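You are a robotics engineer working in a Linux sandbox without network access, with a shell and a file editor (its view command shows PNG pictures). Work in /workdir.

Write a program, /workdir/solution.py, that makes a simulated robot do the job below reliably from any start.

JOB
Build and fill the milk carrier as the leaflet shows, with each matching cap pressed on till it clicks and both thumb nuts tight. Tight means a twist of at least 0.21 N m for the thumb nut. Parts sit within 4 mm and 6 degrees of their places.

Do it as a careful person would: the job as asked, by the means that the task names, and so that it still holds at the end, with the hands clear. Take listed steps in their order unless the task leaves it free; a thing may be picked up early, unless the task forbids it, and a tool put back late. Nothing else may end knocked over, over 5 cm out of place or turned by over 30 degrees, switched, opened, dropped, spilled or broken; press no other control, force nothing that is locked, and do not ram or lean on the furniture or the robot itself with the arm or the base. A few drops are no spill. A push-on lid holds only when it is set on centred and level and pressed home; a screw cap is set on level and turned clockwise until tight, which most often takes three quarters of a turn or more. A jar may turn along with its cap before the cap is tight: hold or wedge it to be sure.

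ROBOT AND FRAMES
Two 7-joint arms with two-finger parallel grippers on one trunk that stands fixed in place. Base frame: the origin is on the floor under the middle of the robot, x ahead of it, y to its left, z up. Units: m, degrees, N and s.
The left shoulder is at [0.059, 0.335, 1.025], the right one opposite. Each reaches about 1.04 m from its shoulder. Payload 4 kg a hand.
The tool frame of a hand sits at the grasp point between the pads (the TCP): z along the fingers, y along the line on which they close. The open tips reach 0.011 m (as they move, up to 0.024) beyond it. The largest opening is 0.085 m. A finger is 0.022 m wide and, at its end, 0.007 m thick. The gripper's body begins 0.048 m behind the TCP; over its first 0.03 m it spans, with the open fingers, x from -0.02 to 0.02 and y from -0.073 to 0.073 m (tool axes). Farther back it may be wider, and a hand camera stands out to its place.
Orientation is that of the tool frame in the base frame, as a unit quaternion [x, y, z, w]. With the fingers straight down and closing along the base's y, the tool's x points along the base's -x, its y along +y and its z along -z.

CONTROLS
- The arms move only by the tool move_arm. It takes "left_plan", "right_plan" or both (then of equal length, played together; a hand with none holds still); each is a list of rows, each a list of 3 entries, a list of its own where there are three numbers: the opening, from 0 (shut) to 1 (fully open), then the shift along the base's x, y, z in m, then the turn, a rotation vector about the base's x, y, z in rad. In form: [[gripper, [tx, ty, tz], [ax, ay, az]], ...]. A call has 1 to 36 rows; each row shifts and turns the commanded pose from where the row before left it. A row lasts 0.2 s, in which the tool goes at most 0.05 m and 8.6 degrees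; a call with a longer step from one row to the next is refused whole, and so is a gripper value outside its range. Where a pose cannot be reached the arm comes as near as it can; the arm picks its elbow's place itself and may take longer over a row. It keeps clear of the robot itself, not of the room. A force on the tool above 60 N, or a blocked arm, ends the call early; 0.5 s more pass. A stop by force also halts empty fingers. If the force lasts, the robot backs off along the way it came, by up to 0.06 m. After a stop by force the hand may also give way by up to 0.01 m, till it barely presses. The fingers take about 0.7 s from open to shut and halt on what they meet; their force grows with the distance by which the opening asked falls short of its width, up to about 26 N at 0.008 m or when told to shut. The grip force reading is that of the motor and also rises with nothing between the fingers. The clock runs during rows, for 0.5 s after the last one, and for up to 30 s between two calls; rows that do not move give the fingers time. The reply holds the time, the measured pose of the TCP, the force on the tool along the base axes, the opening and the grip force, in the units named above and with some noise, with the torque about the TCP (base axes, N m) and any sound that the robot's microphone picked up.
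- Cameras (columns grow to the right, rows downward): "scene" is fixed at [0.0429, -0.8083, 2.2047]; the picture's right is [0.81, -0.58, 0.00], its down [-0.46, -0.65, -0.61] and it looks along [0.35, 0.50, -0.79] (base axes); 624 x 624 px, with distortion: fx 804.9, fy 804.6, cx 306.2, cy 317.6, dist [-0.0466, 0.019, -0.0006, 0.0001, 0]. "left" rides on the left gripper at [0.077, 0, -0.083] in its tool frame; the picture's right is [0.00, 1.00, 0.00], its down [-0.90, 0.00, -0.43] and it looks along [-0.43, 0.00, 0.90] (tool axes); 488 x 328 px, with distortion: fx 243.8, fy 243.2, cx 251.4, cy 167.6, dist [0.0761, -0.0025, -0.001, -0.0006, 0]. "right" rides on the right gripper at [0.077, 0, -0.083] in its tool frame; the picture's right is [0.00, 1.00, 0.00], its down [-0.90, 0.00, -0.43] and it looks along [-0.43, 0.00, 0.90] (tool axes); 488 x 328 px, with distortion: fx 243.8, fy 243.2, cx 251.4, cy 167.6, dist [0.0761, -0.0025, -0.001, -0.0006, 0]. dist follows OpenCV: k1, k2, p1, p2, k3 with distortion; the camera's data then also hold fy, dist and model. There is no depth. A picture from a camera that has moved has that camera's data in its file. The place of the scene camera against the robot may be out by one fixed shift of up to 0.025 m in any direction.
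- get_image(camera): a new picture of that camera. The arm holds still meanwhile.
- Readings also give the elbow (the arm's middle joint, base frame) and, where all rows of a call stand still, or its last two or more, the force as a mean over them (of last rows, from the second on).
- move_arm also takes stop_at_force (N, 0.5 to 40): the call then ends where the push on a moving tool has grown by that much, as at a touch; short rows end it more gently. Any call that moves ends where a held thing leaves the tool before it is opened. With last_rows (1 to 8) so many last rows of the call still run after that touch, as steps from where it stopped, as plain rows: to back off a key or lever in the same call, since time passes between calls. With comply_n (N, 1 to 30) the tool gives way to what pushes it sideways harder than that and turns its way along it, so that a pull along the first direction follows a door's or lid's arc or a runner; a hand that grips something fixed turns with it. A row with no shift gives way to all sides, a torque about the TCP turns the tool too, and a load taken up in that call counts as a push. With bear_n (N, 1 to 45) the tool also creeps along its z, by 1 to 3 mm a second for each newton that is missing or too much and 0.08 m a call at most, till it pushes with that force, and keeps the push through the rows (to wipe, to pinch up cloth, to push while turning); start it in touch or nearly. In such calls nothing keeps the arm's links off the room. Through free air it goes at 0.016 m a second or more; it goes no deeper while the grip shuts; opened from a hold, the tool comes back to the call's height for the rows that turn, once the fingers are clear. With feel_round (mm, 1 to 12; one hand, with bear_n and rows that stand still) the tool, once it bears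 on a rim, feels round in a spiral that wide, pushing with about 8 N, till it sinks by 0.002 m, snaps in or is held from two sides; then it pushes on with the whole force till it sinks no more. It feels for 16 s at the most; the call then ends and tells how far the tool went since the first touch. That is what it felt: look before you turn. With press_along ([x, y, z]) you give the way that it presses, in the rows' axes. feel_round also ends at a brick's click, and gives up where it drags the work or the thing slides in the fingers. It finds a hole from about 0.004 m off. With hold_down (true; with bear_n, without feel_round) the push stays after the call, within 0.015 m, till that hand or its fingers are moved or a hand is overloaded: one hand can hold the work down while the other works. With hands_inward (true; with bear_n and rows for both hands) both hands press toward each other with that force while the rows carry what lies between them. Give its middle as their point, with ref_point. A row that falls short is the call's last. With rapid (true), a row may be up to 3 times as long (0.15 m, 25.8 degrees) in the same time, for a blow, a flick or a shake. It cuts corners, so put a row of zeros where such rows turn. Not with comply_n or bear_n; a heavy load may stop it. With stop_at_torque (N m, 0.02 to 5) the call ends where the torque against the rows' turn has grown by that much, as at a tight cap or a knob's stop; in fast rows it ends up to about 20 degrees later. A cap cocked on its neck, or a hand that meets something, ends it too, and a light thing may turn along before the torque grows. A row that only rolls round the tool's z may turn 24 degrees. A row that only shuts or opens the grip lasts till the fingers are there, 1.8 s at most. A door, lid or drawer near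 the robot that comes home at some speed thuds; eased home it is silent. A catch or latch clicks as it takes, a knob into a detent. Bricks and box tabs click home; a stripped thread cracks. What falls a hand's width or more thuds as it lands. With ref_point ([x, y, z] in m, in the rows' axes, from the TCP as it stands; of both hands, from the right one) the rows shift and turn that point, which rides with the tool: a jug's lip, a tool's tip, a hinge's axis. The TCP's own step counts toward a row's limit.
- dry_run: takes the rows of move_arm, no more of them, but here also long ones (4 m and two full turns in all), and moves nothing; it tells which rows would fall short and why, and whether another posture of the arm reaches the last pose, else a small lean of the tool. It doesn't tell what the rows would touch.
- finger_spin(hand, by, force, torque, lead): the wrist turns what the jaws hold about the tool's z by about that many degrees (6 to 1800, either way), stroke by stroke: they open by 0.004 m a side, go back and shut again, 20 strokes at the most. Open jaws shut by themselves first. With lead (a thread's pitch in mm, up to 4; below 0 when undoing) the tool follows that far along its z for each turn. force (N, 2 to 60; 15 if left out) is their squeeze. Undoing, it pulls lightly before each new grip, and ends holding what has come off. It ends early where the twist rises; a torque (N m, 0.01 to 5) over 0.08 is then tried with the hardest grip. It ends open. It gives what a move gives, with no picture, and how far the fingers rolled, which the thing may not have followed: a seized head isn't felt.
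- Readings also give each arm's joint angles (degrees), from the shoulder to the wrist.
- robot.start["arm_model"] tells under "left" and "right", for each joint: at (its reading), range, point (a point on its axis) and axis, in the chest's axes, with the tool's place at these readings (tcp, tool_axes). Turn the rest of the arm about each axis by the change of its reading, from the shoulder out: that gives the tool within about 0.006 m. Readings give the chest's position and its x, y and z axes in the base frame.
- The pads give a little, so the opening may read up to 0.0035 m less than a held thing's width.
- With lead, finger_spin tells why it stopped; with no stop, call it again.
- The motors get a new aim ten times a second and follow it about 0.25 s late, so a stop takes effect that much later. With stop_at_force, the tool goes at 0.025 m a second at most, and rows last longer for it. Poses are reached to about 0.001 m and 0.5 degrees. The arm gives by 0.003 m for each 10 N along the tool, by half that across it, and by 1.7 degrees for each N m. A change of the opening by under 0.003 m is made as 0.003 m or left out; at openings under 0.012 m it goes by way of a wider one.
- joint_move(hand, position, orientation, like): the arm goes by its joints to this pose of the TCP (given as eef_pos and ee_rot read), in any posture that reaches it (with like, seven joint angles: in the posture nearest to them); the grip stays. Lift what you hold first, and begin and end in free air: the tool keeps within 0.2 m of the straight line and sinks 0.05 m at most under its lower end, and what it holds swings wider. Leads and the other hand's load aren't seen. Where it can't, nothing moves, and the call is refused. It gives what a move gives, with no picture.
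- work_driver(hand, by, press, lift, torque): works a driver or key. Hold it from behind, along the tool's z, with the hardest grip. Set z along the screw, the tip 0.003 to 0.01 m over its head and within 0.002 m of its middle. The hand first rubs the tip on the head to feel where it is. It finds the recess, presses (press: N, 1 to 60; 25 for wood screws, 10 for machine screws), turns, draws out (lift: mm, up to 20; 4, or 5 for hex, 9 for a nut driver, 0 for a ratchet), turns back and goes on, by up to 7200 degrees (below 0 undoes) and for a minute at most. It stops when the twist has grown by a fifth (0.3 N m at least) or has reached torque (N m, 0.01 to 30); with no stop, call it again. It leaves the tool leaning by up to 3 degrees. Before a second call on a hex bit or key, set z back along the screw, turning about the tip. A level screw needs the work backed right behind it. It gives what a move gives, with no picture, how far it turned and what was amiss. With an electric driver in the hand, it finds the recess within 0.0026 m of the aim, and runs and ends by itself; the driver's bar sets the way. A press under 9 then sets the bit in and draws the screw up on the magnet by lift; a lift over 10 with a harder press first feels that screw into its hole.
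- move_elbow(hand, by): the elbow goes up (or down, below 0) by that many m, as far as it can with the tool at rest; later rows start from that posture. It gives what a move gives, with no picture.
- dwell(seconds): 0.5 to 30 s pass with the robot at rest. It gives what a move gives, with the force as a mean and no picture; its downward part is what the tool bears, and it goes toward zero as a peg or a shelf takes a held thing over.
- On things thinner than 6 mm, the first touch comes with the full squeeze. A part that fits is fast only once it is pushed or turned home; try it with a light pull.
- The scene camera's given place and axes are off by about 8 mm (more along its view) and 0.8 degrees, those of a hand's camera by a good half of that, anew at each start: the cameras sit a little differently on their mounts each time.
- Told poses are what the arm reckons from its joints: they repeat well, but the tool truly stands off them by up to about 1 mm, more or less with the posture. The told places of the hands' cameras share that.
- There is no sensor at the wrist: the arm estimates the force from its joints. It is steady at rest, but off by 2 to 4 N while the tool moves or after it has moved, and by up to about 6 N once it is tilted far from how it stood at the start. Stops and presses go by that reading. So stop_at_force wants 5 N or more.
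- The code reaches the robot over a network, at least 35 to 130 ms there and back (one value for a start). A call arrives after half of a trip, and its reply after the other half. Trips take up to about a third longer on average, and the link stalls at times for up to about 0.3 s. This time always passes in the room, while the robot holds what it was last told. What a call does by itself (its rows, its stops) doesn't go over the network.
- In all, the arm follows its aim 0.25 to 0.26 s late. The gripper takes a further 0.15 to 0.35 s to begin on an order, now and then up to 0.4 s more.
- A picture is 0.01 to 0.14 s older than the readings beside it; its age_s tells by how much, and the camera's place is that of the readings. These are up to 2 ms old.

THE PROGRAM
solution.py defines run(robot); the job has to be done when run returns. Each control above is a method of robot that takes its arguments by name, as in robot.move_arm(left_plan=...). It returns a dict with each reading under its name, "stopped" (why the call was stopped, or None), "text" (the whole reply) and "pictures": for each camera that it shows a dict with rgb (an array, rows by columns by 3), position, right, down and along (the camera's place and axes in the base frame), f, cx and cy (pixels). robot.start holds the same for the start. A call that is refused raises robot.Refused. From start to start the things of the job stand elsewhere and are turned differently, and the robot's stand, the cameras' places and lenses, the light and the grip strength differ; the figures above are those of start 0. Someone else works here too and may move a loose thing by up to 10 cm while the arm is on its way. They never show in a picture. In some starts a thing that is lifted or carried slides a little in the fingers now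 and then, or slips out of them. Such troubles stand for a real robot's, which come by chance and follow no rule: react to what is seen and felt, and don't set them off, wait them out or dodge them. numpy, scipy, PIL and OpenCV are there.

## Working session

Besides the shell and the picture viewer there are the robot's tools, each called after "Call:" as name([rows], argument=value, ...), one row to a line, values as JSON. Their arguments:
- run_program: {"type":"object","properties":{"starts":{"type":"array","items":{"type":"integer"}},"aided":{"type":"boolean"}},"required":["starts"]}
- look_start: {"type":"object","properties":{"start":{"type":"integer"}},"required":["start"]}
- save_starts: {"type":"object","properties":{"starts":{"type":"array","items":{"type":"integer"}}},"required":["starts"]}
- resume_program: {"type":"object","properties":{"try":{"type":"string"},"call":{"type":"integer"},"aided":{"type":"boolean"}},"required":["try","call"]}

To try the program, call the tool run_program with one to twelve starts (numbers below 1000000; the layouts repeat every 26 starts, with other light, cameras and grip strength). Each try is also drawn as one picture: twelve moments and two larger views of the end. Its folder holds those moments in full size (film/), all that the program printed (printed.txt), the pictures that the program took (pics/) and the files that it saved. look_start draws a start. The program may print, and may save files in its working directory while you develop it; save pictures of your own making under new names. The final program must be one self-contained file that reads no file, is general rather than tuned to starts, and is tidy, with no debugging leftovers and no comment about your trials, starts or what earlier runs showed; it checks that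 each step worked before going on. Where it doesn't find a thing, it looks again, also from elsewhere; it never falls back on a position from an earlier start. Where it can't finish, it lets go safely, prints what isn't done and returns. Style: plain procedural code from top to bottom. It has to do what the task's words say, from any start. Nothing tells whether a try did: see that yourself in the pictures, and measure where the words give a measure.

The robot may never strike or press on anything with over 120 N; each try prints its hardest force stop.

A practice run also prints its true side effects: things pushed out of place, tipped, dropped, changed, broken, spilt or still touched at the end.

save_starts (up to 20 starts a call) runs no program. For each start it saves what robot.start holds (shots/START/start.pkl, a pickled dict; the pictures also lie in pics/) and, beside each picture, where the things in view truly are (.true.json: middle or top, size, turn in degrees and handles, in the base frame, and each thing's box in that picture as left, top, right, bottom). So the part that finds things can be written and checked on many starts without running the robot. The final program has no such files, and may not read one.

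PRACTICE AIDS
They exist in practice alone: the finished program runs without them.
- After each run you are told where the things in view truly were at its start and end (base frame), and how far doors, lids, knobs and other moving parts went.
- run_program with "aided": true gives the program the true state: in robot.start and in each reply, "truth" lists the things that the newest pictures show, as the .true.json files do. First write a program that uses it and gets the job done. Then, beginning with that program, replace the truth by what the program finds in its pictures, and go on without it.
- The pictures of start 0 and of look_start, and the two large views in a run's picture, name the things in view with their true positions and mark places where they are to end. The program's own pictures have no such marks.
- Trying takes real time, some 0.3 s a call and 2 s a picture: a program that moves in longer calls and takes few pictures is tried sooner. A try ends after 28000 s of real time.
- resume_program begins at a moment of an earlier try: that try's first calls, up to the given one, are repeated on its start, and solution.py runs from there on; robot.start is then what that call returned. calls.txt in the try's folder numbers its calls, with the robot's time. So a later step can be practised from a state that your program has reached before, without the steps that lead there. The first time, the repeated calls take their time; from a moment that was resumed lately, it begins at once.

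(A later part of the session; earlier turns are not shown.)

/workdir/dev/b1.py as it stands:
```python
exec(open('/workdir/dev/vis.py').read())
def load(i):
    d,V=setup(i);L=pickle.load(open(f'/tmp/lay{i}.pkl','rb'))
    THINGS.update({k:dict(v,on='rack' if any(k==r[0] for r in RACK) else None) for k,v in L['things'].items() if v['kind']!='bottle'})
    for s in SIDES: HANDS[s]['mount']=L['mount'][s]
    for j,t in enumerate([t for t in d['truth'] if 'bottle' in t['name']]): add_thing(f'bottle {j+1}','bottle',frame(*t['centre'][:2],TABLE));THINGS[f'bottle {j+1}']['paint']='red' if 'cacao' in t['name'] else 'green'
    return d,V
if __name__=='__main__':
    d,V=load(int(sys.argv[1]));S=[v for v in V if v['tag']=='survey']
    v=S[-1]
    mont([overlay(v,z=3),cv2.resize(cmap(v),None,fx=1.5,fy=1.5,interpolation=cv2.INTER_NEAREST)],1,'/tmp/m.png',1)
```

```bash
cd /workdir; cat src/f_handle.py
```

```text
# ---------------------------------------------------------------- taking and putting down

def apart(first, second):
    """The distance and the angle between two frames."""
    step = np.linalg.inv(first) @ second
    return np.linalg.norm(step[:3, 3]), np.linalg.norm(cv2.Rodrigues(step[:3, :3])[0])


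def aim_at(side, where):
    """The pose for a tool frame near the hand's present one."""
    return pose_of(side, where, HANDS[side]["aim"][3])


def opening_for(side, at, fixed, most):
    """The opening with which to come to this tool frame: up to so much wider than needed, as far as there is room, in case the thing leans."""
    least = HANDS[side]["hold"].width + 2 * HANDS[side]["hold"].spare
    poses = poses_of(side, [backed(at, distance) for distance in (0, HOVER / 2, HOVER)])
    openings = np.minimum(least + np.arange(most, 0.001, -0.004), WIDEST)
    return next((opening for opening in openings if room(poses, hand_boxes(opening), fixed).min() > 0.004), least)


def close_in(name, side, grip):
    """Bring the open hand over the thing, looking on the way. Returns whether the thing is still where it was."""
    before = THINGS[name]["at"]
    opening = opening_for(side, before @ grip, boxes_but(name, "table"), 0.012)
    hover = pose_of(side, backed(before @ grip, HOVER))
    rise = CRUISE + 0.01 - lowest(hover, hand_boxes(opening))[0]
    if rise > 0.02:
        travel(side, within_reach(side, hover + rise * UP), opening)
        if refresh([snap(side)]):
            return False
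    travel(side, hover, opening)
    views = [snap(side)]
    spans = (0.003,) if THINGS[name]["on"] or is_astray(name) else (0.003, 0.012)
    if not locate(THINGS[name]["on"] or name, views, spans) and THINGS[name]["doubts"] < 2:
        find_again(name)
        return False
    if THINGS[name]["kind"] == "cap" and 0 < THINGS[name]["doubts"] < 3 and is_other_way_up(name, views[0]):
        THINGS[name].update(at=THINGS[name]["at"] @ frame(z=0.016, tilt=(np.pi, 0)), doubts=3)
    shift, turn = apart(before, THINGS[name]["at"])
    return shift < 0.006 and turn < 6 * DEG and not refresh(views)


def between_pads(side, name, planned):
    """A thing's frame in the tool frame, once the pads have centred and squared it."""
    grip = np.linalg.inv(tool(side)) @ THINGS[name]["at"]
    square = np.eye(4)
    square[:3, :3] = cv2.Rodrigues(np.cross(grip[:3, :3] @ planned[:3, 1], [0, 1, 0]))[0]
    grip = square @ grip
    return frame(y=-placed(grip, planned[:3, 3])[1]) @ grip


def let_go(side):
    """Open the fingers a little and draw the hand back along them."""
    width, spare = HANDS[side]["hold"][:2]
    HANDS[side]["holds"] = None
    move(side, opening=max(width + 2 * spare, 0.0125, HANDS[side]["opening"]), rest=2)
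    move(side, aim_at(side, backed(frame_of(HANDS[side]["aim"]), HOVER)), step=0.01, rest=1)


def close_on(side, at):
    """Bring the open hand to this tool frame and shut it. Returns whether it holds something as wide as it should; if not, it draws back.

    Fingers that would graze something with their edges come down beside it and then sidle up to it.
    """
    asides = np.array([0, -0.005, 0.005])
    free = gaps((at @ [frame(aside) for aside in asides])[:, None] @ hand_boxes(HANDS[side]["opening"]), boxes_but("table"), 0.0035)
    aside = asides[np.argmax(free - 0.2 * np.abs(asides))]
    stops = backed(at @ frame(aside), 0.8 * HOVER), at @ frame(aside), at @ frame(-0.5 * aside)
    stopped = move(side, *(aim_at(side, where) for where in stops[:3 if aside else 2]), step=0.005, rest=1, stop_at_force=8) and apart(tool(side), at)[0] > 0.003
    if not stopped:
        move(side, opening=0.0, rest=2)
    if stopped or not is_held(side):
        STATE["misses"] += 1
        let_go(side)
        return False
    return True


def take(name, chosen):
    """Pick a thing up as planned. Returns whether it is in the hand."""
    side, grip = chosen["side"], chosen["grip"]
    HANDS[side]["hold"] = chosen["hold"]
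    if not close_in(name, side, grip):
        return False
    if not close_on(side, THINGS[name]["at"] @ grip):
        find_fallen(name)
        return False
    HANDS[side].update(holds=name, grip=between_pads(side, name, grip), source=THINGS[name]["at"])
    THINGS[name].update(on=None, doubts=0)
    STATE["misses"] = 0
    move(side, HANDS[side]["aim"] + chosen["hold"].lift * UP, step=0.005, stop_at_force=20)
    check_held(side)
    return True


def look_at_swing(side, cameras):
    """Take from these hands' cameras how far a board that is pinched by its edges has swung and slid between the pads."""
    name, hand = HANDS[side]["holds"], HANDS[side]
    if THINGS[name]["kind"] not in (*PLAIN, "end board") or hand["hold"].width < 0.02 or side not in STATE["sides"]:
        return
    views = [with_depths(snap(camera), frame_of(HANDS[other(camera)]["aim"]) @ hand_boxes(reading(other(camera), "opening")))
             for camera in cameras if camera in STATE["sides"]]
    pivot, slips, marks = frame(z=0.018), np.zeros((1, 3)), marks_of(name, 200)
    for spread in (0.006, 0.002, 0.0007):
        slips = np.vstack([slips, DICE.choice(slips, 3000) + DICE.normal(size=(3000, 3)) * spread * [1, 60, 1] * DICE.random((3000, 1))])
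        grips = pivot @ frames_at(Rotation.from_rotvec(slips * [0, 1, 0]), slips * [1, 0, 1]) @ np.linalg.inv(pivot) @ hand["grip"]
        merit = likeness(name, views, tool(side) @ grips, marks) - np.abs(slips) @ [2, 0.15, 2]
        slips = slips[np.argsort(-merit)[:30]]
    hand["grip"] = grips[np.argmax(merit)]
    THINGS[name]["at"] = tool(side) @ hand["grip"]


def hand_over(name, taker):
    """Pass the held thing to the other hand, which comes wide open and so swings it into line. Returns whether that has it; if not, it is put down."""
    side, giver = taker["side"], other(taker["side"])
    HANDS[side]["hold"] = taker["hold"]
    look_at_swing(giver, [giver])
    travel(giver, holding_at(giver, taker["meeting"]))
    for _ in range(2):
        look_at_load(giver, snap(giver))
        look_at_swing(giver, [giver])
        if apart(THINGS[name]["at"], taker["meeting"])[1] > 8 * DEG:
            go(giver, within_reach(giver, holding_at(giver, taker["meeting"])))
        at = THINGS[name]["at"] @ taker["grip"]
        go(side, pose_of(side, backed(at, HOVER)), max(opening_for(side, at, obstacles(side), 0.068), opened_for(taker["hold"])))
        look_at_swing(giver, [giver, side])
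        check_held(giver)
        if close_on(side, THINGS[name]["at"] @ taker["grip"]):
            HANDS[side].update(holds=name, grip=between_pads(side, name, taker["grip"]), source=None)
            let_go(giver)
            check_held(side)
            return True
    check_held(giver)
    put_back(giver)
    return False


def holding_at(side, where):
    """The pose that brings the held thing to this frame."""
    return pose_of(side, where @ np.linalg.inv(HANDS[side]["grip"]))


def look_at_load(side, view, ground=None):
    """Take from the view whether the held thing has slid down or turned between the pads.

    Of the flat boards and the bar the camera sees only the top, which doesn't tell; they right themselves as they go in.
    Of an end board it tells enough only if the board is known to touch the ground at this height.
    """
    name, hand = HANDS[side]["holds"], HANDS[side]
    telling = side in STATE["sides"] and (ground or THINGS[name]["kind"] not in (*PLAIN, "end board"))
    seen = telling and trace(dict(view, rim=-30), name, 0.001)
    if not seen:
        return
    lever = max(0.03, 0.6 * np.linalg.norm(hand["grip"][:3, 3]))
    down = unit(view["tool"][2, :3] * [-1, 0, -1] + [0, 0, 0.05])
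    farthest, aside = (60, 8) if ground else (40, 2)
    slips = np.array(list(itertools.product(np.arange(-24, farthest), np.arange(-500, 500, 1 / lever), np.arange(-aside, aside + 1)))) * 0.0005
    steps = frames_at(Rotation.from_rotvec(slips[:, 1:2] * [0, 1, 0]), slips[:, [0, 2]] @ [down, np.cross([0, 1, 0], down)])
    steps[:, :3, 3] += 0.012 * ([0, 0, 1] - steps[:, :3, 2])
    points = placed(hand["grip"], seen["points"])
    moves = np.array([shifts(seen, view["tool"] @ step @ hand["grip"]) for step in (frame(*0.002 * down), frame(tilt=(0, 0.002 / lever)))])
    weights = np.minimum(np.abs(moves).max(0) / 2, 1) ** 2 * (np.abs(seen["normal"][:, 1]) > 0.7 if ground else 1)
    use = weights > 0.1
    merit = np.concatenate([edge_match(view, view["tool"] @ some, points[use], seen["normal"][use], weights[use]) for some in np.array_split(steps, 20)])
    if ground:
        boxes = (view["tool"] @ steps @ hand["grip"])[:, None] @ model_of(name)["boxes"]
        risen = boxes[:, 0, 2, 3] - boxes_of([name])[0, 2, 3]
        merit -= 200 * np.maximum(np.abs(lowest_of(boxes) - ground) - 0.0008, 0) + 60 * np.maximum(np.maximum(risen, -slips[:, 0]) - 0.0008, 0)
    sizes = np.abs(slips * [1, lever, 1])
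    best = np.argmax(merit - np.minimum(sizes[:, :2], 0.003).sum(1) * 30 - sizes @ [3, 3, 20])
    if sizes[best, :2].max() > 0.0017 and merit[best] > merit[sizes[:, :2].max(1) < 0.0006].max() + 0.16:
        hand["grip"] = steps[best] @ hand["grip"]
        THINGS[name]["at"] = view["tool"] @ hand["grip"]


def put_down(side, spot):
    name = HANDS[side]["holds"]
    travel(side, holding_at(side, frame(z=0.035) @ spot))
    look_at_load(side, snap(side))
    move(side, holding_at(side, frame(z=0.008) @ spot), step=0.004, stop_at_force=8)
    move(side, holding_at(side, frame(z=-0.0015) @ spot), step=0.002, stop_at_force=8)
    doubtful = STATE["misses"] or THINGS[name]["kind"] == "end board" or THINGS[name]["at"][2, 3] > spot[2, 3] + 0.004
    let_go(side)
    THINGS[name]["at"] = spot
    if doubtful or not locate(name, [snap(side)]):
        find_fallen(name)


def ease_off(side):
    """Lower the held thing until it rests on something, and let it go."""
    move(side, HANDS[side]["aim"] + UP * (TABLE - HANDS[side]["aim"][2]), step=0.004, stop_at_force=8)
    let_go(side)


def put_back(side):
    """Put the held thing down where it was taken, or straight below if the hand can't bring it there."""
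    name, source = HANDS[side]["holds"], HANDS[side]["source"]
    if source is not None and reach(side, holding_at(side, source))[0] > -0.005:
        return put_down(side, source)
    park(other(side))
    ease_off(side)
    find_fallen(name)


def recover(name, side):
    """Find a thing again that has left the fingers."""
    let_go(side)
    find_fallen(name)


def finished(floor):
    """The boxes of the carrier with all its boards, standing there."""
    boards = [seat @ KINDS[of_kind]["boxes"] for of_kind, seats in SEATS.items() if of_kind not in LOOSE for seat in seats]
    return floor @ np.concatenate([KINDS["floor"]["boxes"], *boards])


def surroundings(floor):
    """The boxes of the fixed things and of the carrier, once it is built there."""
    return np.concatenate([boxes_of(["table", "leaflet", "rack"]), finished(floor)])


def free_spots(name, keep_clear):
    """Places on the open table for a part: first those with room around them, near the arms and away from the table's edge."""
    model, table = model_of(name), THINGS["table"]["at"]
    yaws = np.arange(0, min(model["symmetry"], np.pi) or 0.1, 30 * DEG)
    spots = np.array([table @ frame(x, -y, model["height"] - TABLE, yaw) for x in np.arange(0.04, 0.4, 0.02) for y in np.arange(0.08, TABLE_WIDTH, 0.02) for yaw in yaws])
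    distance = np.min([np.linalg.norm(spots[:, :2, 3] - HANDS[side]["shoulder"][:2], axis=1) for side in STATE["sides"]], axis=0)
    rims = model["edges"][::8, :3] @ spots[:, :3, :3].transpose(0, 2, 1) + spots[:, None, :3, 3]
    good = (distance < 0.82) & (from_edge(rims).min(1) > 0.015)
    spots, distance = spots[good], distance[good]
    fixed = np.concatenate([boxes_over_table(name), keep_clear])
    free = np.concatenate([gaps(spots[first:first + 300, None] @ model["boxes"][:4], fixed, 0.07) for first in range(0, len(spots), 300)])
    merit = free - 0.25 * np.maximum(np.abs(distance - 0.56) - 0.1, 0) - 0.05 * np.linalg.norm(spots[:, :2, 3] - THINGS[name]["at"][:2, 3], axis=1)
    merit -= 0.7 * np.maximum(0.12 - from_edge(spots[:, :3, 3]), 0)
    return [spots[i] for i in np.argsort(-merit) if free[i] > 0.015]


def good_spots(name, floor, keep_clear, seats):
    """Free spots from which a part can go to one of the seats, once the carrier stands at `floor`."""
    of_kind, others = THINGS[name]["kind"], boxes_but(name, "floor")
    later = np.concatenate([surroundings(floor), others[gaps(others[:, None], keep_clear) > 0.012]]) if of_kind in LOOSE else boxes_but(name)
    spots = free_spots(name, np.concatenate([finished(floor), keep_clear]))
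    for spot in spots[:40:2] + spots[40::1 + len(spots) // 100]:
        onward = plan_seating(of_kind, spot, seats or SEATS[of_kind], floor, later)
        if onward and onward["merit"] > 0.01:
            yield spot


def would_swing(name):
    """Whether a thing lies so far over that it would swing in the usual hold."""
    return THINGS[name]["kind"] in ("bottle", "block") and THINGS[name]["at"][2, 2] < 0.8


def ways_to_take(name, fixed, where=None):
    of_kind = THINGS[name]["kind"]
    holds = ([] if would_swing(name) else HOLDS[of_kind]) + (odd_holds(of_kind) if is_astray(name) else [])
    return grasps(of_kind, THINGS[name]["at"] if where is None else where, fixed, holds, STATE["sides"])


def ease_of(name, fixed, where=None):
    return max([-1.0] + [grasp["merit"] for grasp in ways_to_take(name, fixed, where)])


def top_of(name):
    """A point on top of a part, near its middle."""
    boxes = boxes_of([name])
    axes = np.concatenate([boxes[:, :3, :3], -boxes[:, :3, :3]], 2).transpose(0, 2, 1)
    tops = boxes[:, :3, 3] + axes[np.arange(len(boxes)), np.argmax(unit(axes)[..., 2], 1)]
    return tops[np.argmax(tops[:, 2] - 0.6 * np.linalg.norm((tops - middle_of(name))[:, :2], axis=1))]


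def drag(name, shift):
    """Set the shut fingers on top of a part and draw it along by this much. Returns whether a hand could."""
    leans = np.repeat([0, 12, 24, 36], 12) * DEG
    touches = np.array([tips_at(frame(*top_of(name), k * 30 * DEG), lean, 0.0) for k, lean in enumerate(leans)])
    paths = np.array([frame(*part * shift, 0.002) for part in (0, 0.5, 1)]) @ touches[:, None]
    merits = [rate(side, Hold(0.0, 0.0, 0.0), paths, -1, boxes_over_table(name)) - 0.01 * leans for side in STATE["sides"]]
    if not np.isfinite(np.max(merits)):
        return False
    hand, best = np.unravel_index(np.argmax(merits), np.shape(merits))
    side = STATE["sides"][hand]
    travel(side, pose_of(side, backed(touches[best], HOVER)), 0.0)
    move(side, *(aim_at(side, backed(touches[best], distance)) for distance in (0.015, -0.008)), step=0.004, stop_at_force=8)
    move(side, HANDS[side]["aim"] + [*shift, 0, 0, 0, 0], step=0.003, rest=1, bear_n=7)
    move(side, aim_at(side, backed(frame_of(HANDS[side]["aim"]), HOVER)), step=0.005, rest=1)
    return True


def right_boards(name):
    """Stand up a board that leans in the rack at or beside this one. Returns whether there was one."""
    for each, _, y, z in RACK:
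        upright = THINGS["rack"]["at"] @ frame(0, y, z)
        if THINGS[each]["on"] == "rack" and apart(upright, THINGS[each]["at"])[1] > 3 * DEG and each in (name, *neighbours(name, 0.03)):
            if drag(each, (placed(upright @ np.linalg.inv(THINGS[each]["at"]), top_of(each)) - top_of(each))[:2]):
                THINGS[each]["at"] = upright
                find_leans(look_around(middle_of(each), 0.3))
                return True
    return False


def drag_clear(name, onward, surely):
    """Drag a fallen part to where it is easier to take or, unless that must be sure, on toward the open table. Returns whether it was moved.

    A part that stands in a slot is only tipped, so that it doesn't take the rack along.
    """
    where, boxes, others = THINGS[name]["at"], model_of(name)["boxes"], boxes_over_table(name)
    slotted = gaps((where @ boxes)[None], boxes_of(["rack", "floor"]))[0] < -0.003
    shifts = np.vstack([circle(radius, count=16) for radius in (0.03, 0.06, 0.09, 0.12, 0.16)[:1 if slotted else None]])
    paths = np.array([[frame(*part * shift, 0.003) @ where for part in np.linspace(0, 1, 9)] for shift in shifts])
    free = gaps(paths.reshape(-1, 1, 4, 4) @ boxes, others).reshape(len(shifts), -1)
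    goals = laid_down(name, paths[:, -1])
    middles = (goals @ heart_of(name))[:, :3, 3]
    inside = np.minimum(from_edge(middles), -placed(np.linalg.inv(THINGS["table"]["at"]), middles)[:, 1])
    distance = np.min([np.linalg.norm(middles - HANDS[side]["shoulder"], axis=1) for side in STATE["sides"]], axis=0)
    merit = gaps(goals[:, None] @ boxes, others, 0.05) - 0.3 * np.maximum(distance - 0.68, 0) - 0.05 * np.linalg.norm(shifts, axis=1)
    order = [i for i in np.argsort(-merit) if free[i].min() > min(free[i, 0], 0) - 0.002 and inside[i] > 0.02 + 0.5 * model_of(name)["radius"]]
    least, eases = ease_of(name, boxes_but(name)) + 0.002, {i: ease_of(name, boxes_but(name), goals[i]) for i in order[:10]}
    promising = sorted((i for i in eases if eases[i] > least), key=lambda i: -eases[i] - 0.3 * merit[i])
    for i in promising + [i for i in order if not surely and shifts[i] @ onward[:2] >= 0]:
        if drag(name, shifts[i]):
            THINGS[name]["at"] = paths[i, -1]
            find_fallen(name)
            return True
    return False


def plan_aside(name, spots):
    """Grips, one for each hand in turn, by which a part comes to stand on one of the spots, and that spot; no grips if there is no way."""
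    of_kind, where, fixed = THINGS[name]["kind"], THINGS[name]["at"], boxes_but(name)
    firsts = ways_to_take(name, fixed)
    holds, tried = list({id(first["hold"]): first["hold"] for first in firsts if first["grip"][2, 2] < -0.3}.values())[:24], []
    for spot in itertools.islice(spots, 0 if not firsts else 12 if is_astray(name) else None):
        tried.append(spot)
        chosen = holds and plan(of_kind, where, [[frame(z=0.035) @ spot, spot]], fixed, holds=holds)
        if chosen:
            return [chosen], chosen["way"][-1]
    for count, spot in itertools.product((0, 1), tried[::4]):
        stages = [grasps(of_kind, None, fixed, odd_holds(of_kind), SIDES) for _ in range(count)] + [grasps(of_kind, spot, fixed, HOLDS[of_kind], SIDES)]
        for first in firsts[:6] + firsts[6::1 + len(firsts) // 8]:
            passes = plan_passes(first, where, stages, fixed)
            if passes:
                return [first, *passes], spot
    return [], None


def set_aside(name, floor, keep_clear=NOTHING, seats=None, depth=0):
    """Stand a part upright on a better spot. If it can't be taken as it lies, a neighbour is moved first, or else it is dragged clear."""
    start, cleared = THINGS[name]["at"], []
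    for _ in range(10):
        chain, spot = plan_aside(name, good_spots(name, floor, keep_clear, seats))
        try:
            if chain and take(name, chain[0]) and all(hand_over(name, taker) for taker in chain[1:]):
                return put_down(chain[-1]["side"], spot)
        except Dropped as dropped:
            recover(*dropped.args)
        if not chain:
            near = [each for each in neighbours(name, 0.08) if depth < 2 and each not in cleared and (is_astray(name) or not THINGS[each]["on"])
                    and ways_to_take(each, boxes_but(each))]
            least = ease_of(name, boxes_but(name)) + 0.002
            freeing = [each for each in near if ease_of(name, boxes_but(name, each)) > least]
            loose = [each for each in freeing if not THINGS[each]["on"]]
            if not loose and is_astray(name) and drag_clear(name, (THINGS[name]["at"] - start)[:3, 3], bool(freeing)):
                continue
            if not near:
                break
            cleared.append(max(loose or freeing or near, key=lambda each: np.ptp(model_of(each)["edges"][:, 2]) - apart(THINGS[name]["at"], THINGS[each]["at"])[0]))
            set_aside(cleared[-1], floor, keep_clear, depth=depth + 1)
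    raise Trouble(f"the {THINGS[name]['kind']} could not be moved to a better place")


# ---------------------------------------------------------------- making room to work

def ease_of_bar(where, later):
    """How well the bar can be taken from there."""
    chosen = plan_seating("bar", where, SEATS["bar"], THINGS["floor"]["at"], later) or plan("bar", where, [[where]], later)
    return chosen["merit"] if chosen else -1.0


def drawings(where, later):
    """Ways to draw the bar along its y, about pivots on its axis: how well it can be taken after each, and its frames."""
    for pivot in (10, 0.25, -0.25, 0.12, -0.12):
        for distance in np.arange(0.01, min(0.2, 0.6 * abs(pivot)), 0.01):
            frames = np.array([where @ frame(pivot, yaw=-part / pivot) @ frame(-pivot) for part in np.linspace(0, distance, 6)])
            if gaps(frames[None, -1:] @ KINDS["bar"]["boxes"], later[later[:, 2, 3] > TABLE])[0] < 0.004:
                break
            ease = ease_of_bar(frames[-1], later)
            yield ease - 0.02 * distance, frames, RAKE
            if ease > 0.015:
                break


def pushings(where, later):
    """The same for ways to push it along its length, to where it can then be drawn."""
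    for distance in (-0.15, -0.1, -0.05, 0.05, 0.1, 0.15):
        frames = np.array([where @ frame(part) for part in np.linspace(0, distance, 6)])
        if gaps(frames[None, 1:] @ KINDS["bar"]["boxes"], later[later[:, 2, 3] > TABLE])[0] > -0.004:
            yield max([-1.0] + [way[0] for way in drawings(frames[-1], later)]) - 0.003 - 0.02 * abs(distance), frames, 0.0


def sliding_path(side, frames, opening, fixed):
    """Poses that lead the bar through the frames, with open fingers behind it or shut ones at its end; None if there is no room."""
    best, most = None, 0.0015
    way = np.array([0, 1] if opening else [np.sign((np.linalg.inv(frames[0]) @ frames[-1])[0, 3]), 0])
    frames = [frames[0] @ frame(*-0.006 * way), *frames, frames[-1] @ frame(*-0.004 * way)]
    for place, first, last in itertools.product((0, -0.02, 0.02) if opening else (-0.133 * way[0],), range(10, 46, 5), range(0, 41, 10)):
        stops = []
        for where, lean in zip(frames, np.array([first, *np.linspace(first, last, len(frames) - 2), last]) * DEG):
            behind = way[1] * (0.0085 + 0.011 * np.tan(lean) + 0.011 * np.cos(lean))
            stops.append(tips_at(where @ frame(place, -behind, 0.003 + 0.011 * np.sin(lean), -90 * DEG), lean, opening))
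        path = poses_of(side, np.array([backed(stops[0], HOVER), *stops, backed(stops[-1], HOVER)]))
        inside = reach(side, path).min()
        if inside > 0.002:
            merit = min(room(path, hand_boxes(opening), fixed, 0.004).min(), inside) - 0.001 * first * DEG - 0.002 * abs(place)
            if merit > most:
                best, most = path, merit
    return best


def choose_slide(name, ways, least):
    """The best of the ways that a hand can follow: the loose things in its way, the bar's frames, the hand, its path and its opening."""
    options = []
    for merit, frames, opening in ways:
        in_way = [each for each in loose_things() if each != name and gaps(boxes_of([each])[None], frames @ KINDS["bar"]["boxes"][0])[0] < 0.012]
        if merit > least:
            options.append((merit - 0.003 * len(in_way), in_way, frames, opening))
    for _, in_way, frames, opening in sorted(options, key=lambda option: -option[0])[:15]:
        for side in by_distance(frames[-1, :3, 3], STATE["sides"]):
            path = sliding_path(side, frames, opening, boxes_but(name, *in_way))
            if path is not None:
                return in_way, frames, side, path, opening
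    return None


def draw_in(name, later):
    """Where the bar lies too far off to be taken, slide it nearer with the finger tips. Returns whether anything was moved."""
    for count in range(8):
        if THINGS[name]["at"][:2, 1] @ THINGS[name]["at"][:2, 3] > 0:
            THINGS[name]["at"] = THINGS[name]["at"] @ frame(yaw=np.pi)
        where = THINGS[name]["at"]
        ease = ease_of_bar(where, later)
        slide = ease < 0.01 and (choose_slide(name, drawings(where, later), max(ease, 0) + 0.003)
                                 or ease < 0.004 and choose_slide(name, pushings(where, later), max(ease, -0.003)))
        if not slide:
            return count > 0
        in_way, frames, side, path, opening = slide
        if in_way:
            set_aside(in_way[0], THINGS["floor"]["at"], frames @ KINDS["bar"]["boxes"][0])
            continue
        travel(side, path[0], opening)
        views = [snap(side)]
        if locate(name, views) and apart(where, THINGS[name]["at"])[0] < 0.004:
            move(side, *path[1:-1], step=0.005, turn=3 * DEG, stop_at_force=10)
            move(side, aim_at(side, backed(frame_of(HANDS[side]["aim"]), HOVER)), step=0.01, rest=1)
            THINGS[name]["at"], views = frames[-1], [snap(side)]
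        if not locate(name, views):
            find_again(name)
    return True


def is_workable(floor):
    """Whether the arms reach every seat of the boards and nuts with the floor standing there."""
    for of_kind in ("end board", "side board", "nut"):
        for seat in SEATS[of_kind]:
            sources = [floor @ seat] if of_kind == "nut" else [THINGS["rack"]["at"] @ frame(0, y, z) for _, k, y, z in RACK if k == of_kind]
            chosen = plan_seating(of_kind, sources[0], [seat], floor, NOTHING)
            if not chosen or chosen["merit"] < 0.014:
                return False
    return True


def working_place():
    """Where the floor is to stand: where it is, or else near the table's front edge, beside the rack."""
    floor, table = THINGS["floor"]["at"], THINGS["table"]["at"]
    if is_workable(floor):
        return floor
    beside = (np.linalg.inv(table) @ THINGS["rack"]["at"])[1, 3] - 0.2
    places = [table @ frame(0.12, beside - shift, 0.016, 4 * DEG) for shift in np.arange(0, 0.12, 0.005)]
    return next(place for place in places if gaps((place @ KINDS["floor"]["boxes"])[None], boxes_of(["rack"]))[0] > 0.02)


def floor_path(goal, count):
    start = THINGS["floor"]["at"]
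    turn = wrapped(yaw_of(goal) - yaw_of(start))
    return np.array([frame(*(start[:3, 3] + t * (goal - start)[:3, 3]), yaw_of(start) + t * turn) for t in np.linspace(0, 1, count)])


def shift_floor(goal):
    """Take the floor by its two rods and carry it to the goal, just above the table."""
    views = watch(THINGS["floor"]["at"][:3, 3], 0.33)
    if not locate("floor", views):
        return find_again("floor")
    if refresh(views):
        return
    grips, costs = grips_of(HOLDS["floor"][0])
    path, holds = floor_path(goal, 28), {}
    for side, y in zip(SIDES, (ROD, -ROD)):
        options, HANDS[side]["hold"] = frame(0, y) @ grips, HOLDS["floor"][0]
        merit = rate(side, HOLDS["floor"][0], path[[0, -1]] @ options[:, None], 0, boxes_but(*members("floor"))) - costs
        if not np.isfinite(merit.max()):
            raise Trouble("the rods of the floor are out of reach")
        holds[side] = options[np.argmax(merit)]
    for side in by_distance(HANDS["left"]["aim"]):
        go(side, pose_of(side, backed(path[0] @ holds[side], HOVER)), 0.026)
    if locate("floor", [snap(side) for side in SIDES]) and apart(path[0], THINGS["floor"]["at"])[0] < 0.006:
        path = floor_path(goal, 28)
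        stopped = [move(side, aim_at(side, path[0] @ holds[side]), step=0.005, stop_at_force=8) for side in SIDES]
        if not any(stopped):
            for side in SIDES:
                HANDS[side]["opening"] = 0.0
            play({side: np.tile(HANDS[side]["aim"], (6, 1)) for side in SIDES})
            if all(is_held(side) for side in SIDES):
                lifted = np.array([frame(z=0.003) @ path[0], *(frame(z=0.006) @ path), frame(z=0.003) @ path[-1], path[-1], path[-1]])
                play({side: np.vstack([HANDS[side]["aim"], poses_of(side, lifted @ holds[side])]) for side in SIDES}, stop_at_force=25)
                left, right = (placed(tool(side) @ np.linalg.inv(holds[side]), [0, y, 0]) for side, y in zip(SIDES, (ROD, -ROD)))
                set_frame("floor", frame(*(left + right)[:2] / 2, TABLE + 0.016, np.arctan2((right - left)[0], (left - right)[1])))
        for side in SIDES:
            let_go(side)
        locate("floor", [snap(side) for side in SIDES])


def make_room():
    """Move the floor to where the arms can work on it, and move the loose things that would be out of their reach."""
    goal = working_place()
    for _ in range(4):
        if apart(goal, THINGS["floor"]["at"])[0] < 0.008:
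            break
        swept = floor_path(goal, 6) @ KINDS["floor"]["boxes"][0]
        for name in loose_things():
            if gaps(boxes_of([name])[None], swept)[0] < 0.012:
                set_aside(name, goal, swept)
        shift_floor(goal)
    floor = THINGS["floor"]["at"]
    later = np.concatenate([surroundings(floor), [floor @ box(-0.055, 0.055, -0.07, 0.07, 0, 0.145)]])
    for name in loose_things():
        of_kind, where = THINGS[name]["kind"], THINGS[name]["at"]
        if of_kind == "bar":
            draw_in(name, later)
        elif not plan(of_kind, where, [[where]], later, np.arange(-30, 31, 5)):
            set_aside(name, floor)
```

```bash
cd /workdir; export OMP_NUM_THREADS=1; sleep 60; tail -n 3 /tmp/s0.txt /tmp/s1.txt 2>/dev/null | cut -c1-200; (timeout 200 python3 dev/sim.py 8, | cut -c1-200) & (timeout 200 python3 dev/sim3.py 6,8,5, | cut -c1-250); wait
```

```text
==> /tmp/s0.txt <==
20 ok 52s lr1.7 calls 276 jm 20 wall 10 j6 21 j2 14 -j6 -106 -j7 -154 -j5 -116 -sw -60 -dev -0.7 | A:cap4 A:nut2 F rake | HIGH:bottle2 A:nut1
22 ok 45s lr2.0 calls 216 jm 0 wall 29 j6 25 j2 12 -j6 -97 -j7 -153 -j5 -35 -sw -54 | | HIGH:longdivider HIGH:sideboard2
24 ok 52s lr1.5 calls 281 jm 0 wall 16 j6 23 j2 15 -j6 -107 -j7 -147 -j5 -35 -sw -64 | A:block2 A:cap3 A:nut2 F rake | HIGH:sideboard2 HIGH:bottle3 HIGH:cap4 A:nut1

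==> /tmp/s1.txt <==
21 ok 53s lr1.5 calls 270 jm 0 wall 16 j6 31 j2 12 -j6 -104 -j7 -153 -j5 -37 -sw -46 | A:block2 across A:nut1 A:nut2 F rake | HIGH:bottle3
23 ok 47s lr1.9 calls 239 jm 0 wall 35 j6 26 j2 11 -j6 -97 -j7 -123 -j5 -39 -sw -56 | | A:nut1 A:nut2
25 ok 50s lr1.9 calls 249 jm 0 wall 32 j6 26 j2 11 -j6 -103 -j7 -127 -j5 -27 -sw -49 | | HIGH:longdivider HIGH:sideboard2 A:nut1 A:nut2
Traceback (most recent call last):
  File "/workdir/dev/sim.py", line 108, in <module>
    for i in ([int(a) for a in ARGS[0].split(',')] if ',' in ARGS[0] else range(int(ARGS[0]),26,int(ARGS[1]))):
               ~~~^^^
ValueError: invalid literal for int() with base 10: ''
Traceback (most recent call last):
  File "/workdir/dev/sim3.py", line 30, in <module>
    try: seat_part(*step)
         ~~~~~~~~~^^^^^^^
  File "/workdir/src/g_build.py", line 191, in seat_part
    set_aside(name, THINGS["floor"]["at"], seats=[np.linalg.inv(THINGS["floor"]["at"]) @ where @ seat])
    ~~~~~~~~~^^^^^^^^^^^^^^^^^^^^^^^^^^^^^^^^^^^^^^^^^^^^^^^^^^^^^^^^^^^^^^^^^^^^^^^^^^^^^^^^^^^^^^^^^^
  File "<string>", line 56, in g
  File "/workdir/src/f_handle.py", line 355, in set_aside
    if chain and take(name, chain[0]) and all(hand_over(name, taker) for taker in chain[1:]):
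                 ~~~~^^^^^^^^^^^^^^^^
  File "<string>", line 56, in g
  File "/workdir/src/f_handle.py", line 86, in take
    if not close_in(name, side, grip):
           ~~~~~~~~^^^^^^^^^^^^^^^^^^
  File "/workdir/src/f_handle.py", line 40, in close_in
    if THINGS[name]["kind"] == "cap" and 0 < THINGS[name]["doubts"] < 3 and is_other_way_up(name, views[0]):
                                                                            ~~~~~~~~~~~~~~~^^^^^^^^^^^^^^^^
  File "/workdir/src/c_wvision2.py", line 253, in is_other_way_up
    if abs(upright) < 0.97 or unit(eye_of(view)[:3, 3] - middle)[2] < 0.6:
                                   ~~~~~~^^^^^^
  File "/workdir/src/c_vision.py", line 31, in eye_of
    return moved(view["told"], HANDS[view["camera"]]["mount"]) if view["camera"] in SIDES else view["told"]
                                                                  ~~~~^^^^^^^^^^
KeyError: 'camera'
```

```bash
cd /workdir; cat src/g_*.py; ls src
```

```text
# ---------------------------------------------------------------- building

TAPS = [(0, 0), (0, 0.8), (0, -0.8), (1.3, 0), (-1.3, 0), (0, 1.6), (0, -1.6), (1.3, 0.8), (-1.3, -0.8), (1.3, -0.8), (-1.3, 0.8),
        (2.6, 0), (-2.6, 0), (0, 2.4), (0, -2.4)]
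TIGHT = 0.3


def held_at(side):
    return THINGS[HANDS[side]["holds"]]["at"]


def steer(side, where):
    """Bring the held part to this frame, going by the arm's readings."""
    for _ in range(4):
        now = held_at(side)
        shift, turn = where[:3, 3] - now[:3, 3], apart(now, where)[1]
        if np.linalg.norm(shift * [1, 1, 0.3]) < 0.00045 and turn < 0.45 * DEG:
            return
        aim, step = HANDS[side]["aim"], where @ np.linalg.inv(now) if turn > 0.3 * DEG else frame(*shift)
        share = 1.0 if np.linalg.norm(shift) > 0.002 else 0.6
        if move(side, aim + share * (aim_at(side, step @ frame_of(aim)) - aim), step=0.004, turn=3 * DEG, stop_at_force=8):
            return


def line_up(side, base, where):
    """Hold the part at this frame on the base, going by what the camera sees of both. Returns whether the carrier is where it was."""
    views = [snap(side)]
    look_at_load(side, views[0])
    if not locate("floor", views):
        search_edges("floor", views, 0.12, 35 * DEG)
        return False
    if base != "floor":
        locate(base, views, (0.002,))
    steer(side, THINGS[base]["at"] @ where)
    return True


def height_over(side, seat):
    return held_at(side)[2, 3] - seat[2, 3]


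def lower(side, seat, height, force=8):
    """Lower the held part to this height over its seat. Returns the height that it came to."""
    move(side, HANDS[side]["aim"] - UP * (height_over(side, seat) - height), step=0.004, rest=1, stop_at_force=force)
    check_held(side)
    return height_over(side, seat)


def tap_in(side, seat, goal, slack, highest=np.inf):
    """Lower the held part to a height over its seat, and feel for the way by light taps where it catches."""
    caught, tap = lower(side, seat, goal - 0.001), 0
    while caught > goal + slack:
        if tap == len(TAPS) or tap and caught > highest:
            return False
        move(side, HANDS[side]["aim"] + 0.003 * UP, step=0.003)
        steer(side, seat @ frame(*np.array(TAPS[tap]) / 1000, caught + 0.002))
        height = lower(side, seat, goal - 0.001, 8 if tap else 14)
        caught, tap = (height, 0) if height < caught - 0.0025 else (caught, tap + 1)
    return True


def push_home(side, seat):
    """Push the held part down into its seat. It may have slid down in the fingers, so it is in once it has passed the last place where it can catch.

    An end board that catches higher up than its tenons are long has to be sounded again.
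    """
    if not tap_in(side, seat, 0.0, *{"end board": (0.006, 0.0155), "nut": (0.008,), "bar": (0.012,)}.get(THINGS[HANDS[side]["holds"]]["kind"], (0.024,))):
        return False
    lower(side, seat, -0.012, 10)
    return True


def press_on(side, seat):
    """Set the held cap on its bottle and press it. Returns whether it clicked."""
    clicks = STATE["clicks"]
    lower(side, seat, -0.004)
    if STATE["clicks"] == clicks:
        lower(side, seat, -0.02, 35)
    return STATE["clicks"] > clicks


def spin(side, name, degrees, torque):
    """Turn the nut between the fingers. Returns whether the twist rose to the torque."""
    HANDS[side].update(holds=None, opening=0.042)
    reply = take_reply(STATE["robot"].finger_spin(hand=side, by=degrees, force=15, torque=torque, lead=1.0))
    HANDS[side]["aim"] = read_pose(side)
    height = (np.linalg.inv(THINGS["floor"]["at"]) @ THINGS[name]["at"])[2, 3]
    THINGS[name]["at"] = frame(z=-min(reply["fingers rolled"] / 360000, height - 0.176)) @ THINGS[name]["at"]
    return "torque asked" in str(reply["stopped"])


def tighten(name):
    """Run a started nut down and make it tight."""
    where = THINGS[name]["at"]
    chosen = plan("nut", where, [[where]], boxes_but(name, "floor"), (0,))
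    if not chosen:
        raise Trouble("a thumb nut is out of reach")
    side = chosen["side"]
    HANDS[side]["hold"] = chosen["hold"]
    travel(side, pose_of(side, backed(where @ chosen["grip"], HOVER)), 0.042)
    if not locate("floor", [snap(side)]):
        raise Trouble("the carrier is not where it was")
    move(side, aim_at(side, THINGS[name]["at"] @ chosen["grip"] @ frame(z=-0.002)), step=0.005, rest=1, stop_at_force=8)
    tight = any(spin(side, name, 1080, TIGHT) for _ in range(3))
    let_go(side)
    if not tight:
        raise Trouble("a thumb nut did not come tight")


def sound(side):
    """Touch the carrier's floor with the held end board, to learn how it hangs in the fingers."""
    floor = THINGS["floor"]["at"]
    lower(side, floor, 0.0)
    look_at_load(side, snap(side), floor[2, 3])
    move(side, HANDS[side]["aim"] + 0.014 * UP, step=0.005)


def insert(side, base, way):
    """Lead the held part along its way on the base and make it fast. Returns whether it got there."""
    of_kind = THINGS[HANDS[side]["holds"]]["kind"]
    travel(side, holding_at(side, THINGS[base]["at"] @ way[0]))
    if not line_up(side, base, way[0]):
        return False
    if of_kind == "end board":
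        sound(side)
    for where in way[1:-1]:
        move(side, holding_at(side, THINGS[base]["at"] @ where), step=0.004, turn=4 * DEG, stop_at_force=8)
        check_held(side)
        if not line_up(side, base, where):
            return False
    if of_kind == "short divider":
        if not (tap_in(side, THINGS[base]["at"] @ way[-1], 0.046, 0.008) and line_up(side, base, way[-1] @ frame(z=0.045))):
            return False
    return (press_on if of_kind == "cap" else push_home)(side, THINGS[base]["at"] @ way[-1])


def withdraw(side, base, way):
    """Lift the held part back along its way."""
    for where in THINGS[base]["at"] @ way[-2::-1]:
        if where[2, 3] > held_at(side)[2, 3]:
            move(side, HANDS[side]["aim"] + UP * (where - held_at(side))[2, 3], step=0.004, stop_at_force=25)
            move(side, holding_at(side, where), step=0.004, turn=4 * DEG, stop_at_force=8)
    check_held(side)


def is_at(name, where):
    """Whether a thing is at this frame, as nearly as the leaflet asks."""
    step = np.linalg.inv(where) @ THINGS[name]["at"]
    symmetry = model_of(name)["symmetry"]
    turn = max(np.arccos(min(step[2, 2], 1)), abs(wrapped(yaw_of(step), symmetry)) if symmetry else 0)
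    return max(np.linalg.norm(step[:2, 3]), abs(step[2, 3])) < 0.004 and turn < 5.5 * DEG


def bring(name, side, base, way):
    """Put the held part in its place, let it go and look at it. Returns whether it went in; if not, it is put back."""
    of_kind = THINGS[name]["kind"]
    for _ in range(4 if of_kind == "end board" else 2):
        if insert(side, base, way):
            THINGS[name].update(on="floor", at=THINGS[base]["at"] @ way[-1])
            if of_kind == "nut":
                spin(side, name, 900, 0.08)
            let_go(side)
            views = [snap(side)]
            locate("floor", views)
            if not (locate(name, views, (0.003,)) and is_at(name, THINGS[base]["at"] @ way[-1])):
                look_for(name, middle_of(name), 0.12)
            return True
        withdraw(side, base, way)
    STATE["misses"] += 1
    put_back(side)
    if not locate("floor", watch(THINGS["floor"]["at"][:3, 3], 0.36)):
        find_again("floor")
    return False


def seat_part(of_kind, seat, paint=None, base="floor"):
    """Bring a part of this kind, and of this colour, to its seat on the base."""
    for _ in range(12):
        names = [name for name, thing in THINGS.items() if thing["kind"] == of_kind and thing["on"] != "floor" and thing.get("paint") == paint]
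        where, went_in = THINGS[base]["at"], False
        options = [(plan_seating(of_kind, THINGS[name]["at"], [seat], where, boxes_but(name)), name) for name in list(filter(is_astray, names)) or names]
        chosen, name = max(options, key=lambda option: option[0]["merit"] if option[0] else -np.inf)
        try:
            if chosen and not would_swing(name):
                went_in = take(name, chosen) and bring(name, chosen["side"], base, np.linalg.inv(where) @ chosen["way"])
            elif THINGS[name]["on"] == "rack" and right_boards(name):
                continue
            elif of_kind != "bar" or is_astray(name) or ways_to_take(name, boxes_but(name)) or not draw_in(name, boxes_but(name)):
                set_aside(name, THINGS["floor"]["at"], seats=[np.linalg.inv(THINGS["floor"]["at"]) @ where @ seat])
        except Dropped as dropped:
            recover(*dropped.args)
            went_in = of_kind not in ("cap", "nut")
        if went_in:
            THINGS[name]["on"] = "floor" if is_at(name, THINGS[base]["at"] @ seat) else None
        if THINGS[name]["on"] == "floor":
            return
    raise Trouble(f"the {of_kind} could not be seated")


def steps():
    """The leaflet's steps after the floor, in their order."""
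    for of_kind in ("end board", "long divider", "side board", "short divider", "block"):
        for seat in SEATS[of_kind]:
            yield of_kind, seat
    for x, y, paint in BOTTLE_SEATS:
        yield "bottle", frame(x, y), paint
    for name in named("bottle"):
        yield "cap", frame(z=0.128), THINGS[name]["paint"], name
    for of_kind in ("bar", "nut"):
        for seat in SEATS[of_kind]:
            yield of_kind, seat


def build():
    """Do the steps that are left. Both nuts are started before either is tightened, so that the bar stays level."""
    for step in itertools.islice(steps(), len(members("floor")) - 1, None):
        seat_part(*step)
    first, second = sorted(named("nut"), key=lambda name: apart(tool("left"), THINGS[name]["at"])[0])
    for name in (first, second, first):
        tighten(name)


def clear_hands():
    """Put back what a hand still holds, and draw both hands back."""
    for side in sorted(SIDES, key=lambda side: not HANDS[side]["holds"]):
        try:
            if HANDS[side]["holds"]:
                put_back(side)
            park(side)
        except Dropped as dropped:
            recover(*dropped.args)
            park(side)


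def give_up(reason):
    """Lower what is still held until it rests, let it go and tell what is left to do."""
    for side, hand in HANDS.items():
        if hand["holds"]:
            ease_off(side)
        if hand["aim"][2] < 1.05:
            move(side, within_reach(side, hand["aim"] + UP * (1.05 - hand["aim"][2])), step=0.005, stop_at_force=8)
    seated = [THINGS[name]["kind"] for name in members("floor")[1:]]
    left = [f"{len(seats) - seated.count(of_kind)} x {of_kind}" for of_kind, seats in SEATS.items() if seated.count(of_kind) < len(seats)]
    print(f"Not finished: {reason}. Not in place: {', '.join(left) or 'nothing'}. The thumb nuts are not known to be tight.")


def run(robot):
    begin(robot)
    reason, done = None, False
    for _ in range(4):
        try:
            if "survey" in STATE:
                clear_hands()
                complete(STATE["survey"])
            else:
                survey()
            if not done:
                make_room()
                build()
                done = True
            return clear_hands()
        except Exception as trouble:
            reason = trouble
    if not done:
        give_up(reason)
a_base.py
b_models.py
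c_vision.py
c_wvision2.py
d_plan.py
e_look.py
f_handle.py
g_build.py
```

```bash
cd /workdir; export OMP_NUM_THREADS=1; grep -n "def snap" -A22 src/*.py | head -60; grep -n "snap\|locate" dev/sim.py | head; sed -n 104,112p dev/sim.py
```

```text
src/c_vision.py:16:def snap(camera):
src/c_vision.py-17-    view = make_view(camera, STATE["robot"].get_image(camera=camera)["pictures"][camera])
src/c_vision.py-18-    if camera in SIDES and HANDS[camera]["holds"]:
src/c_vision.py-19-        THINGS[HANDS[camera]["holds"]]["at"] = view["tool"] @ HANDS[camera]["grip"]
src/c_vision.py-20-    return view
src/c_vision.py-21-
src/c_vision.py-22-
src/c_vision.py-23-def moved(where, twist):
src/c_vision.py-24-    """The frame shifted and turned in its own axes."""
src/c_vision.py-25-    step = np.eye(4)
src/c_vision.py-26-    step[:3, :3], step[:3, 3] = cv2.Rodrigues(np.array(twist[3:], float))[0], twist[:3]
src/c_vision.py-27-    return where @ step
src/c_vision.py-28-
src/c_vision.py-29-
src/c_vision.py-30-def eye_of(view):
src/c_vision.py-31-    return moved(view["told"], HANDS[view["camera"]]["mount"]) if view["camera"] in SIDES else view["told"]
src/c_vision.py-32-
src/c_vision.py-33-
src/c_vision.py-34-def project(view, points, eye=None):
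src/c_vision.py-35-    """The pixels of points, and whether they lie in the picture."""
src/c_vision.py-36-    eye = eye_of(view) if eye is None else eye
src/c_vision.py-37-    local = (points - eye[:3, 3]) @ eye[:3, :3]
src/c_vision.py-38-    fx, fy, cx, cy, k1, k2, p1, p2, k3 = view["lens"]
43:def snap(c): return {}
44:def locate(*a): return True
        if not THINGS[n].get('paint'): THINGS[n]['paint']='red' if [THINGS[m].get('paint') for m in named('cap')].count('red')<2 else 'green'
    if seed is not None: scatter(seed*100+i)
    COUNT['live']=True
if ARGS and ARGS[0]!='-':
  for i in ([int(a) for a in ARGS[0].split(',')] if ',' in ARGS[0] else range(int(ARGS[0]),26,int(ARGS[1]))):
    t=time.process_time();start(i,int(ARGS[2]) if len(ARGS)>2 else None);res='ok'
    for attempt in range(2):
        try:
            if attempt: clear_hands()
```

```bash
cd /workdir; export OMP_NUM_THREADS=1; sed -i 's/^def locate(\*a): return True/def locate(*a): return True\ndef is_other_way_up(*a): return False/' dev/sim.py; (timeout 250 python3 dev/sim.py 8,1 | cut -c1-200) & (timeout 250 python3 dev/sim3.py 6,8,5,15, | cut -c1-250); wait; sed -n 1,15p src/c_vision.py; sed -n 225,275p src/c_wvision2.py
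```

```text
6 L 16 cap 1 [180.0, 0.0] None ok 20s calls 28 jm 11 wall 14 j6 31 j2 12 -j6 -103 -j7 -139 -j5 -95 -sw -59 -dev -0.6 | A:cap1 low2:cap 1 HOrz23
8 L 4 nut 1 [180.0, 0.0] None ok 13s calls 34 jm 0 wall 15 j6 37 j2 15 -j6 -109 -j7 -105 -j5 -111 -sw -57 | A:nut1 low-5:nut 1 HOlz16 HIGH:nut1
5 L 9 bottle 4 [90.0, 0.0] None ok 11s calls 23 jm 3 wall 74 j6 17 j2 8 -j6 -100 -j7 -152 -j5 -84 -sw -50 -dev -0.5 | A:bottle4 HIGH:bottle4
15 L 2 cap 4 [180.0, 0.0] None ok 23s calls 30 jm 10 wall 10 j6 42 j2 16 -j6 -109 -j7 -115 -j5 -105 -sw -58 -dev -0.6 | A:cap4 low2:cap 4 HOrz23
8 ok 51s lr1.9 calls 245 jm 0 wall 34 j6 29 j2 9 -j6 -106 -j7 -123 -j5 -37 -sw -41 | | HIGH:sideboard2 HIGH:bottle2 A:nut2
1 ok 46s lr1.4 calls 283 jm 5 wall 18 j6 26 j2 14 -j6 -106 -j7 -152 -j5 -49 -sw -74 -dev -0.5 | A:block1 A:cap4 A:nut2 F rake |

# ---------------------------------------------------------------- seeing

def make_view(camera, picture):
    view = {"camera": camera, "image": picture["rgb"].astype(np.float32), "told": np.eye(4), "hand": NOTHING,
            "lens": (picture["f"], picture["fy"], picture["cx"], picture["cy"], *picture["dist"])}
    view["told"][:3] = np.column_stack([picture[key] for key in ("right", "down", "along", "position")])
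    if camera in SIDES:
        view["tool"] = tool(camera)
        view["tool"][:3, :3] = view["told"][:3, :3] @ CAMERA_AXES.T
        view["told"][:3, 3] = placed(view["tool"], CAMERA_AT)
        view["hand"] = view["tool"] @ hand_boxes(float(np.clip(reading(camera, "opening"), 0, WIDEST)))[6:]
    return view


        frames = frames[order[np.sort(np.unique(cells, axis=0, return_index=True)[1])][:int(20 + 30000 * spread)]]
        twirl, shift = DICE.normal(size=(2, len(frames) * 24, 3)) * spread
        stirs = frames_at(Rotation.from_rotvec(twirl / size), shift / 2).reshape(-1, 24, 4, 4)
        stirs[:, :len(flips)] = flips
        frames = (frames[:, None] @ heart @ stirs @ np.linalg.inv(heart)).reshape(-1, 4, 4)


def settle(name, views):
    """Fit a thing to its edges every way. Where it very nearly lies flat on one of its faces, and on the table, it is taken to do so."""
    model = model_of(name)
    size = np.ptp(model["edges"][:, :3], axis=0).max() / 2
    for span in (0.002, 0.001, 0.001):
        align(name, views, span, np.diag([1, 1, 1, 1 / size, 1 / size, 1 / size])[:6 if model["symmetry"] else 5])
    where = THINGS[name]["at"][None]
    ups = where[:, 2, :3] * (np.abs(where[:, 2, :3]) > (0.04 if where[0, 2, 2] > 0.9 else 0.02) + 0.002 / size)
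    if np.count_nonzero(ups) == 1 or not model["symmetry"]:
        THINGS[name]["at"] = levelled(name, where, ups)[0]
        height = lowest_of(boxes_of([name])) - TABLE
        if height < 0.003:
            THINGS[name]["at"] = frame(z=-height) @ THINGS[name]["at"]
    if THINGS[name]["kind"] == "bar" and THINGS[name]["at"][2, 2] < 0:
        THINGS[name]["at"] = THINGS[name]["at"] @ frame(z=0.016, tilt=(np.pi, 0))
    align(name, views, 0.001)


def is_other_way_up(name, view):
    """Whether a close view from above shows a cap's shaded hollow where its even top should be, or the reverse."""
    upright, middle = THINGS[name]["at"][2, 2], middle_of(name)
    if abs(upright) < 0.97 or unit(eye_of(view)[:3, 3] - middle)[2] < 0.6:
        return False
    points = np.array([[x, y, 0.008] for radius in np.arange(0.002, 0.017, 0.002) for x, y in circle(radius, count=int(3000 * radius))])
    pixels = project(view, middle + points)[0].astype(np.float32)
    shades = np.log(cv2.remap(cv2.GaussianBlur(view["image"].max(2), (0, 0), 0.8), *pixels.T[:, None], cv2.INTER_LINEAR)[0] + 4)
    unevenness = np.std(shades - points @ np.linalg.lstsq(points, shades, rcond=None)[0])
    return unevenness > 0.17 if upright > 0 else unevenness < 0.12


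def find_leans(views, lost=None):
    """Take from several views how the boards lean in the rack's slots, in case a falling part has knocked them."""
    slots = {name: (y, z) for name, _, y, z in RACK if THINGS[name]["on"] == "rack" and name != lost}
    views = [with_depths(view, boxes_but(lost, *slots)) for view in views]
    for name, (y, z) in slots.items():
        frames = THINGS["rack"]["at"] @ [frame(dx / 1000, y + dy / 1000, 0.0115 + 0.0002 * abs(lean) * (z > 0.01), tilt=(lean * DEG, 0)) @ frame(z=z - 0.0115)
                                         for dx, dy, lean in itertools.product(range(-3, 4), range(-2, 3), np.arange(-16, 16.1, 0.5))]
        merit = likeness(name, views, np.array([*frames, THINGS[name]["at"]]), marks_of(name, 120))
        best = frames[np.argmax(merit[:-1])]
        if merit.max() > max(merit[-1], 0.02) + 0.03 and apart(THINGS[name]["at"], best)[1] > 2.7 * DEG:
            THINGS[name]["at"] = best


def examine(name, views, middle, radius):
```

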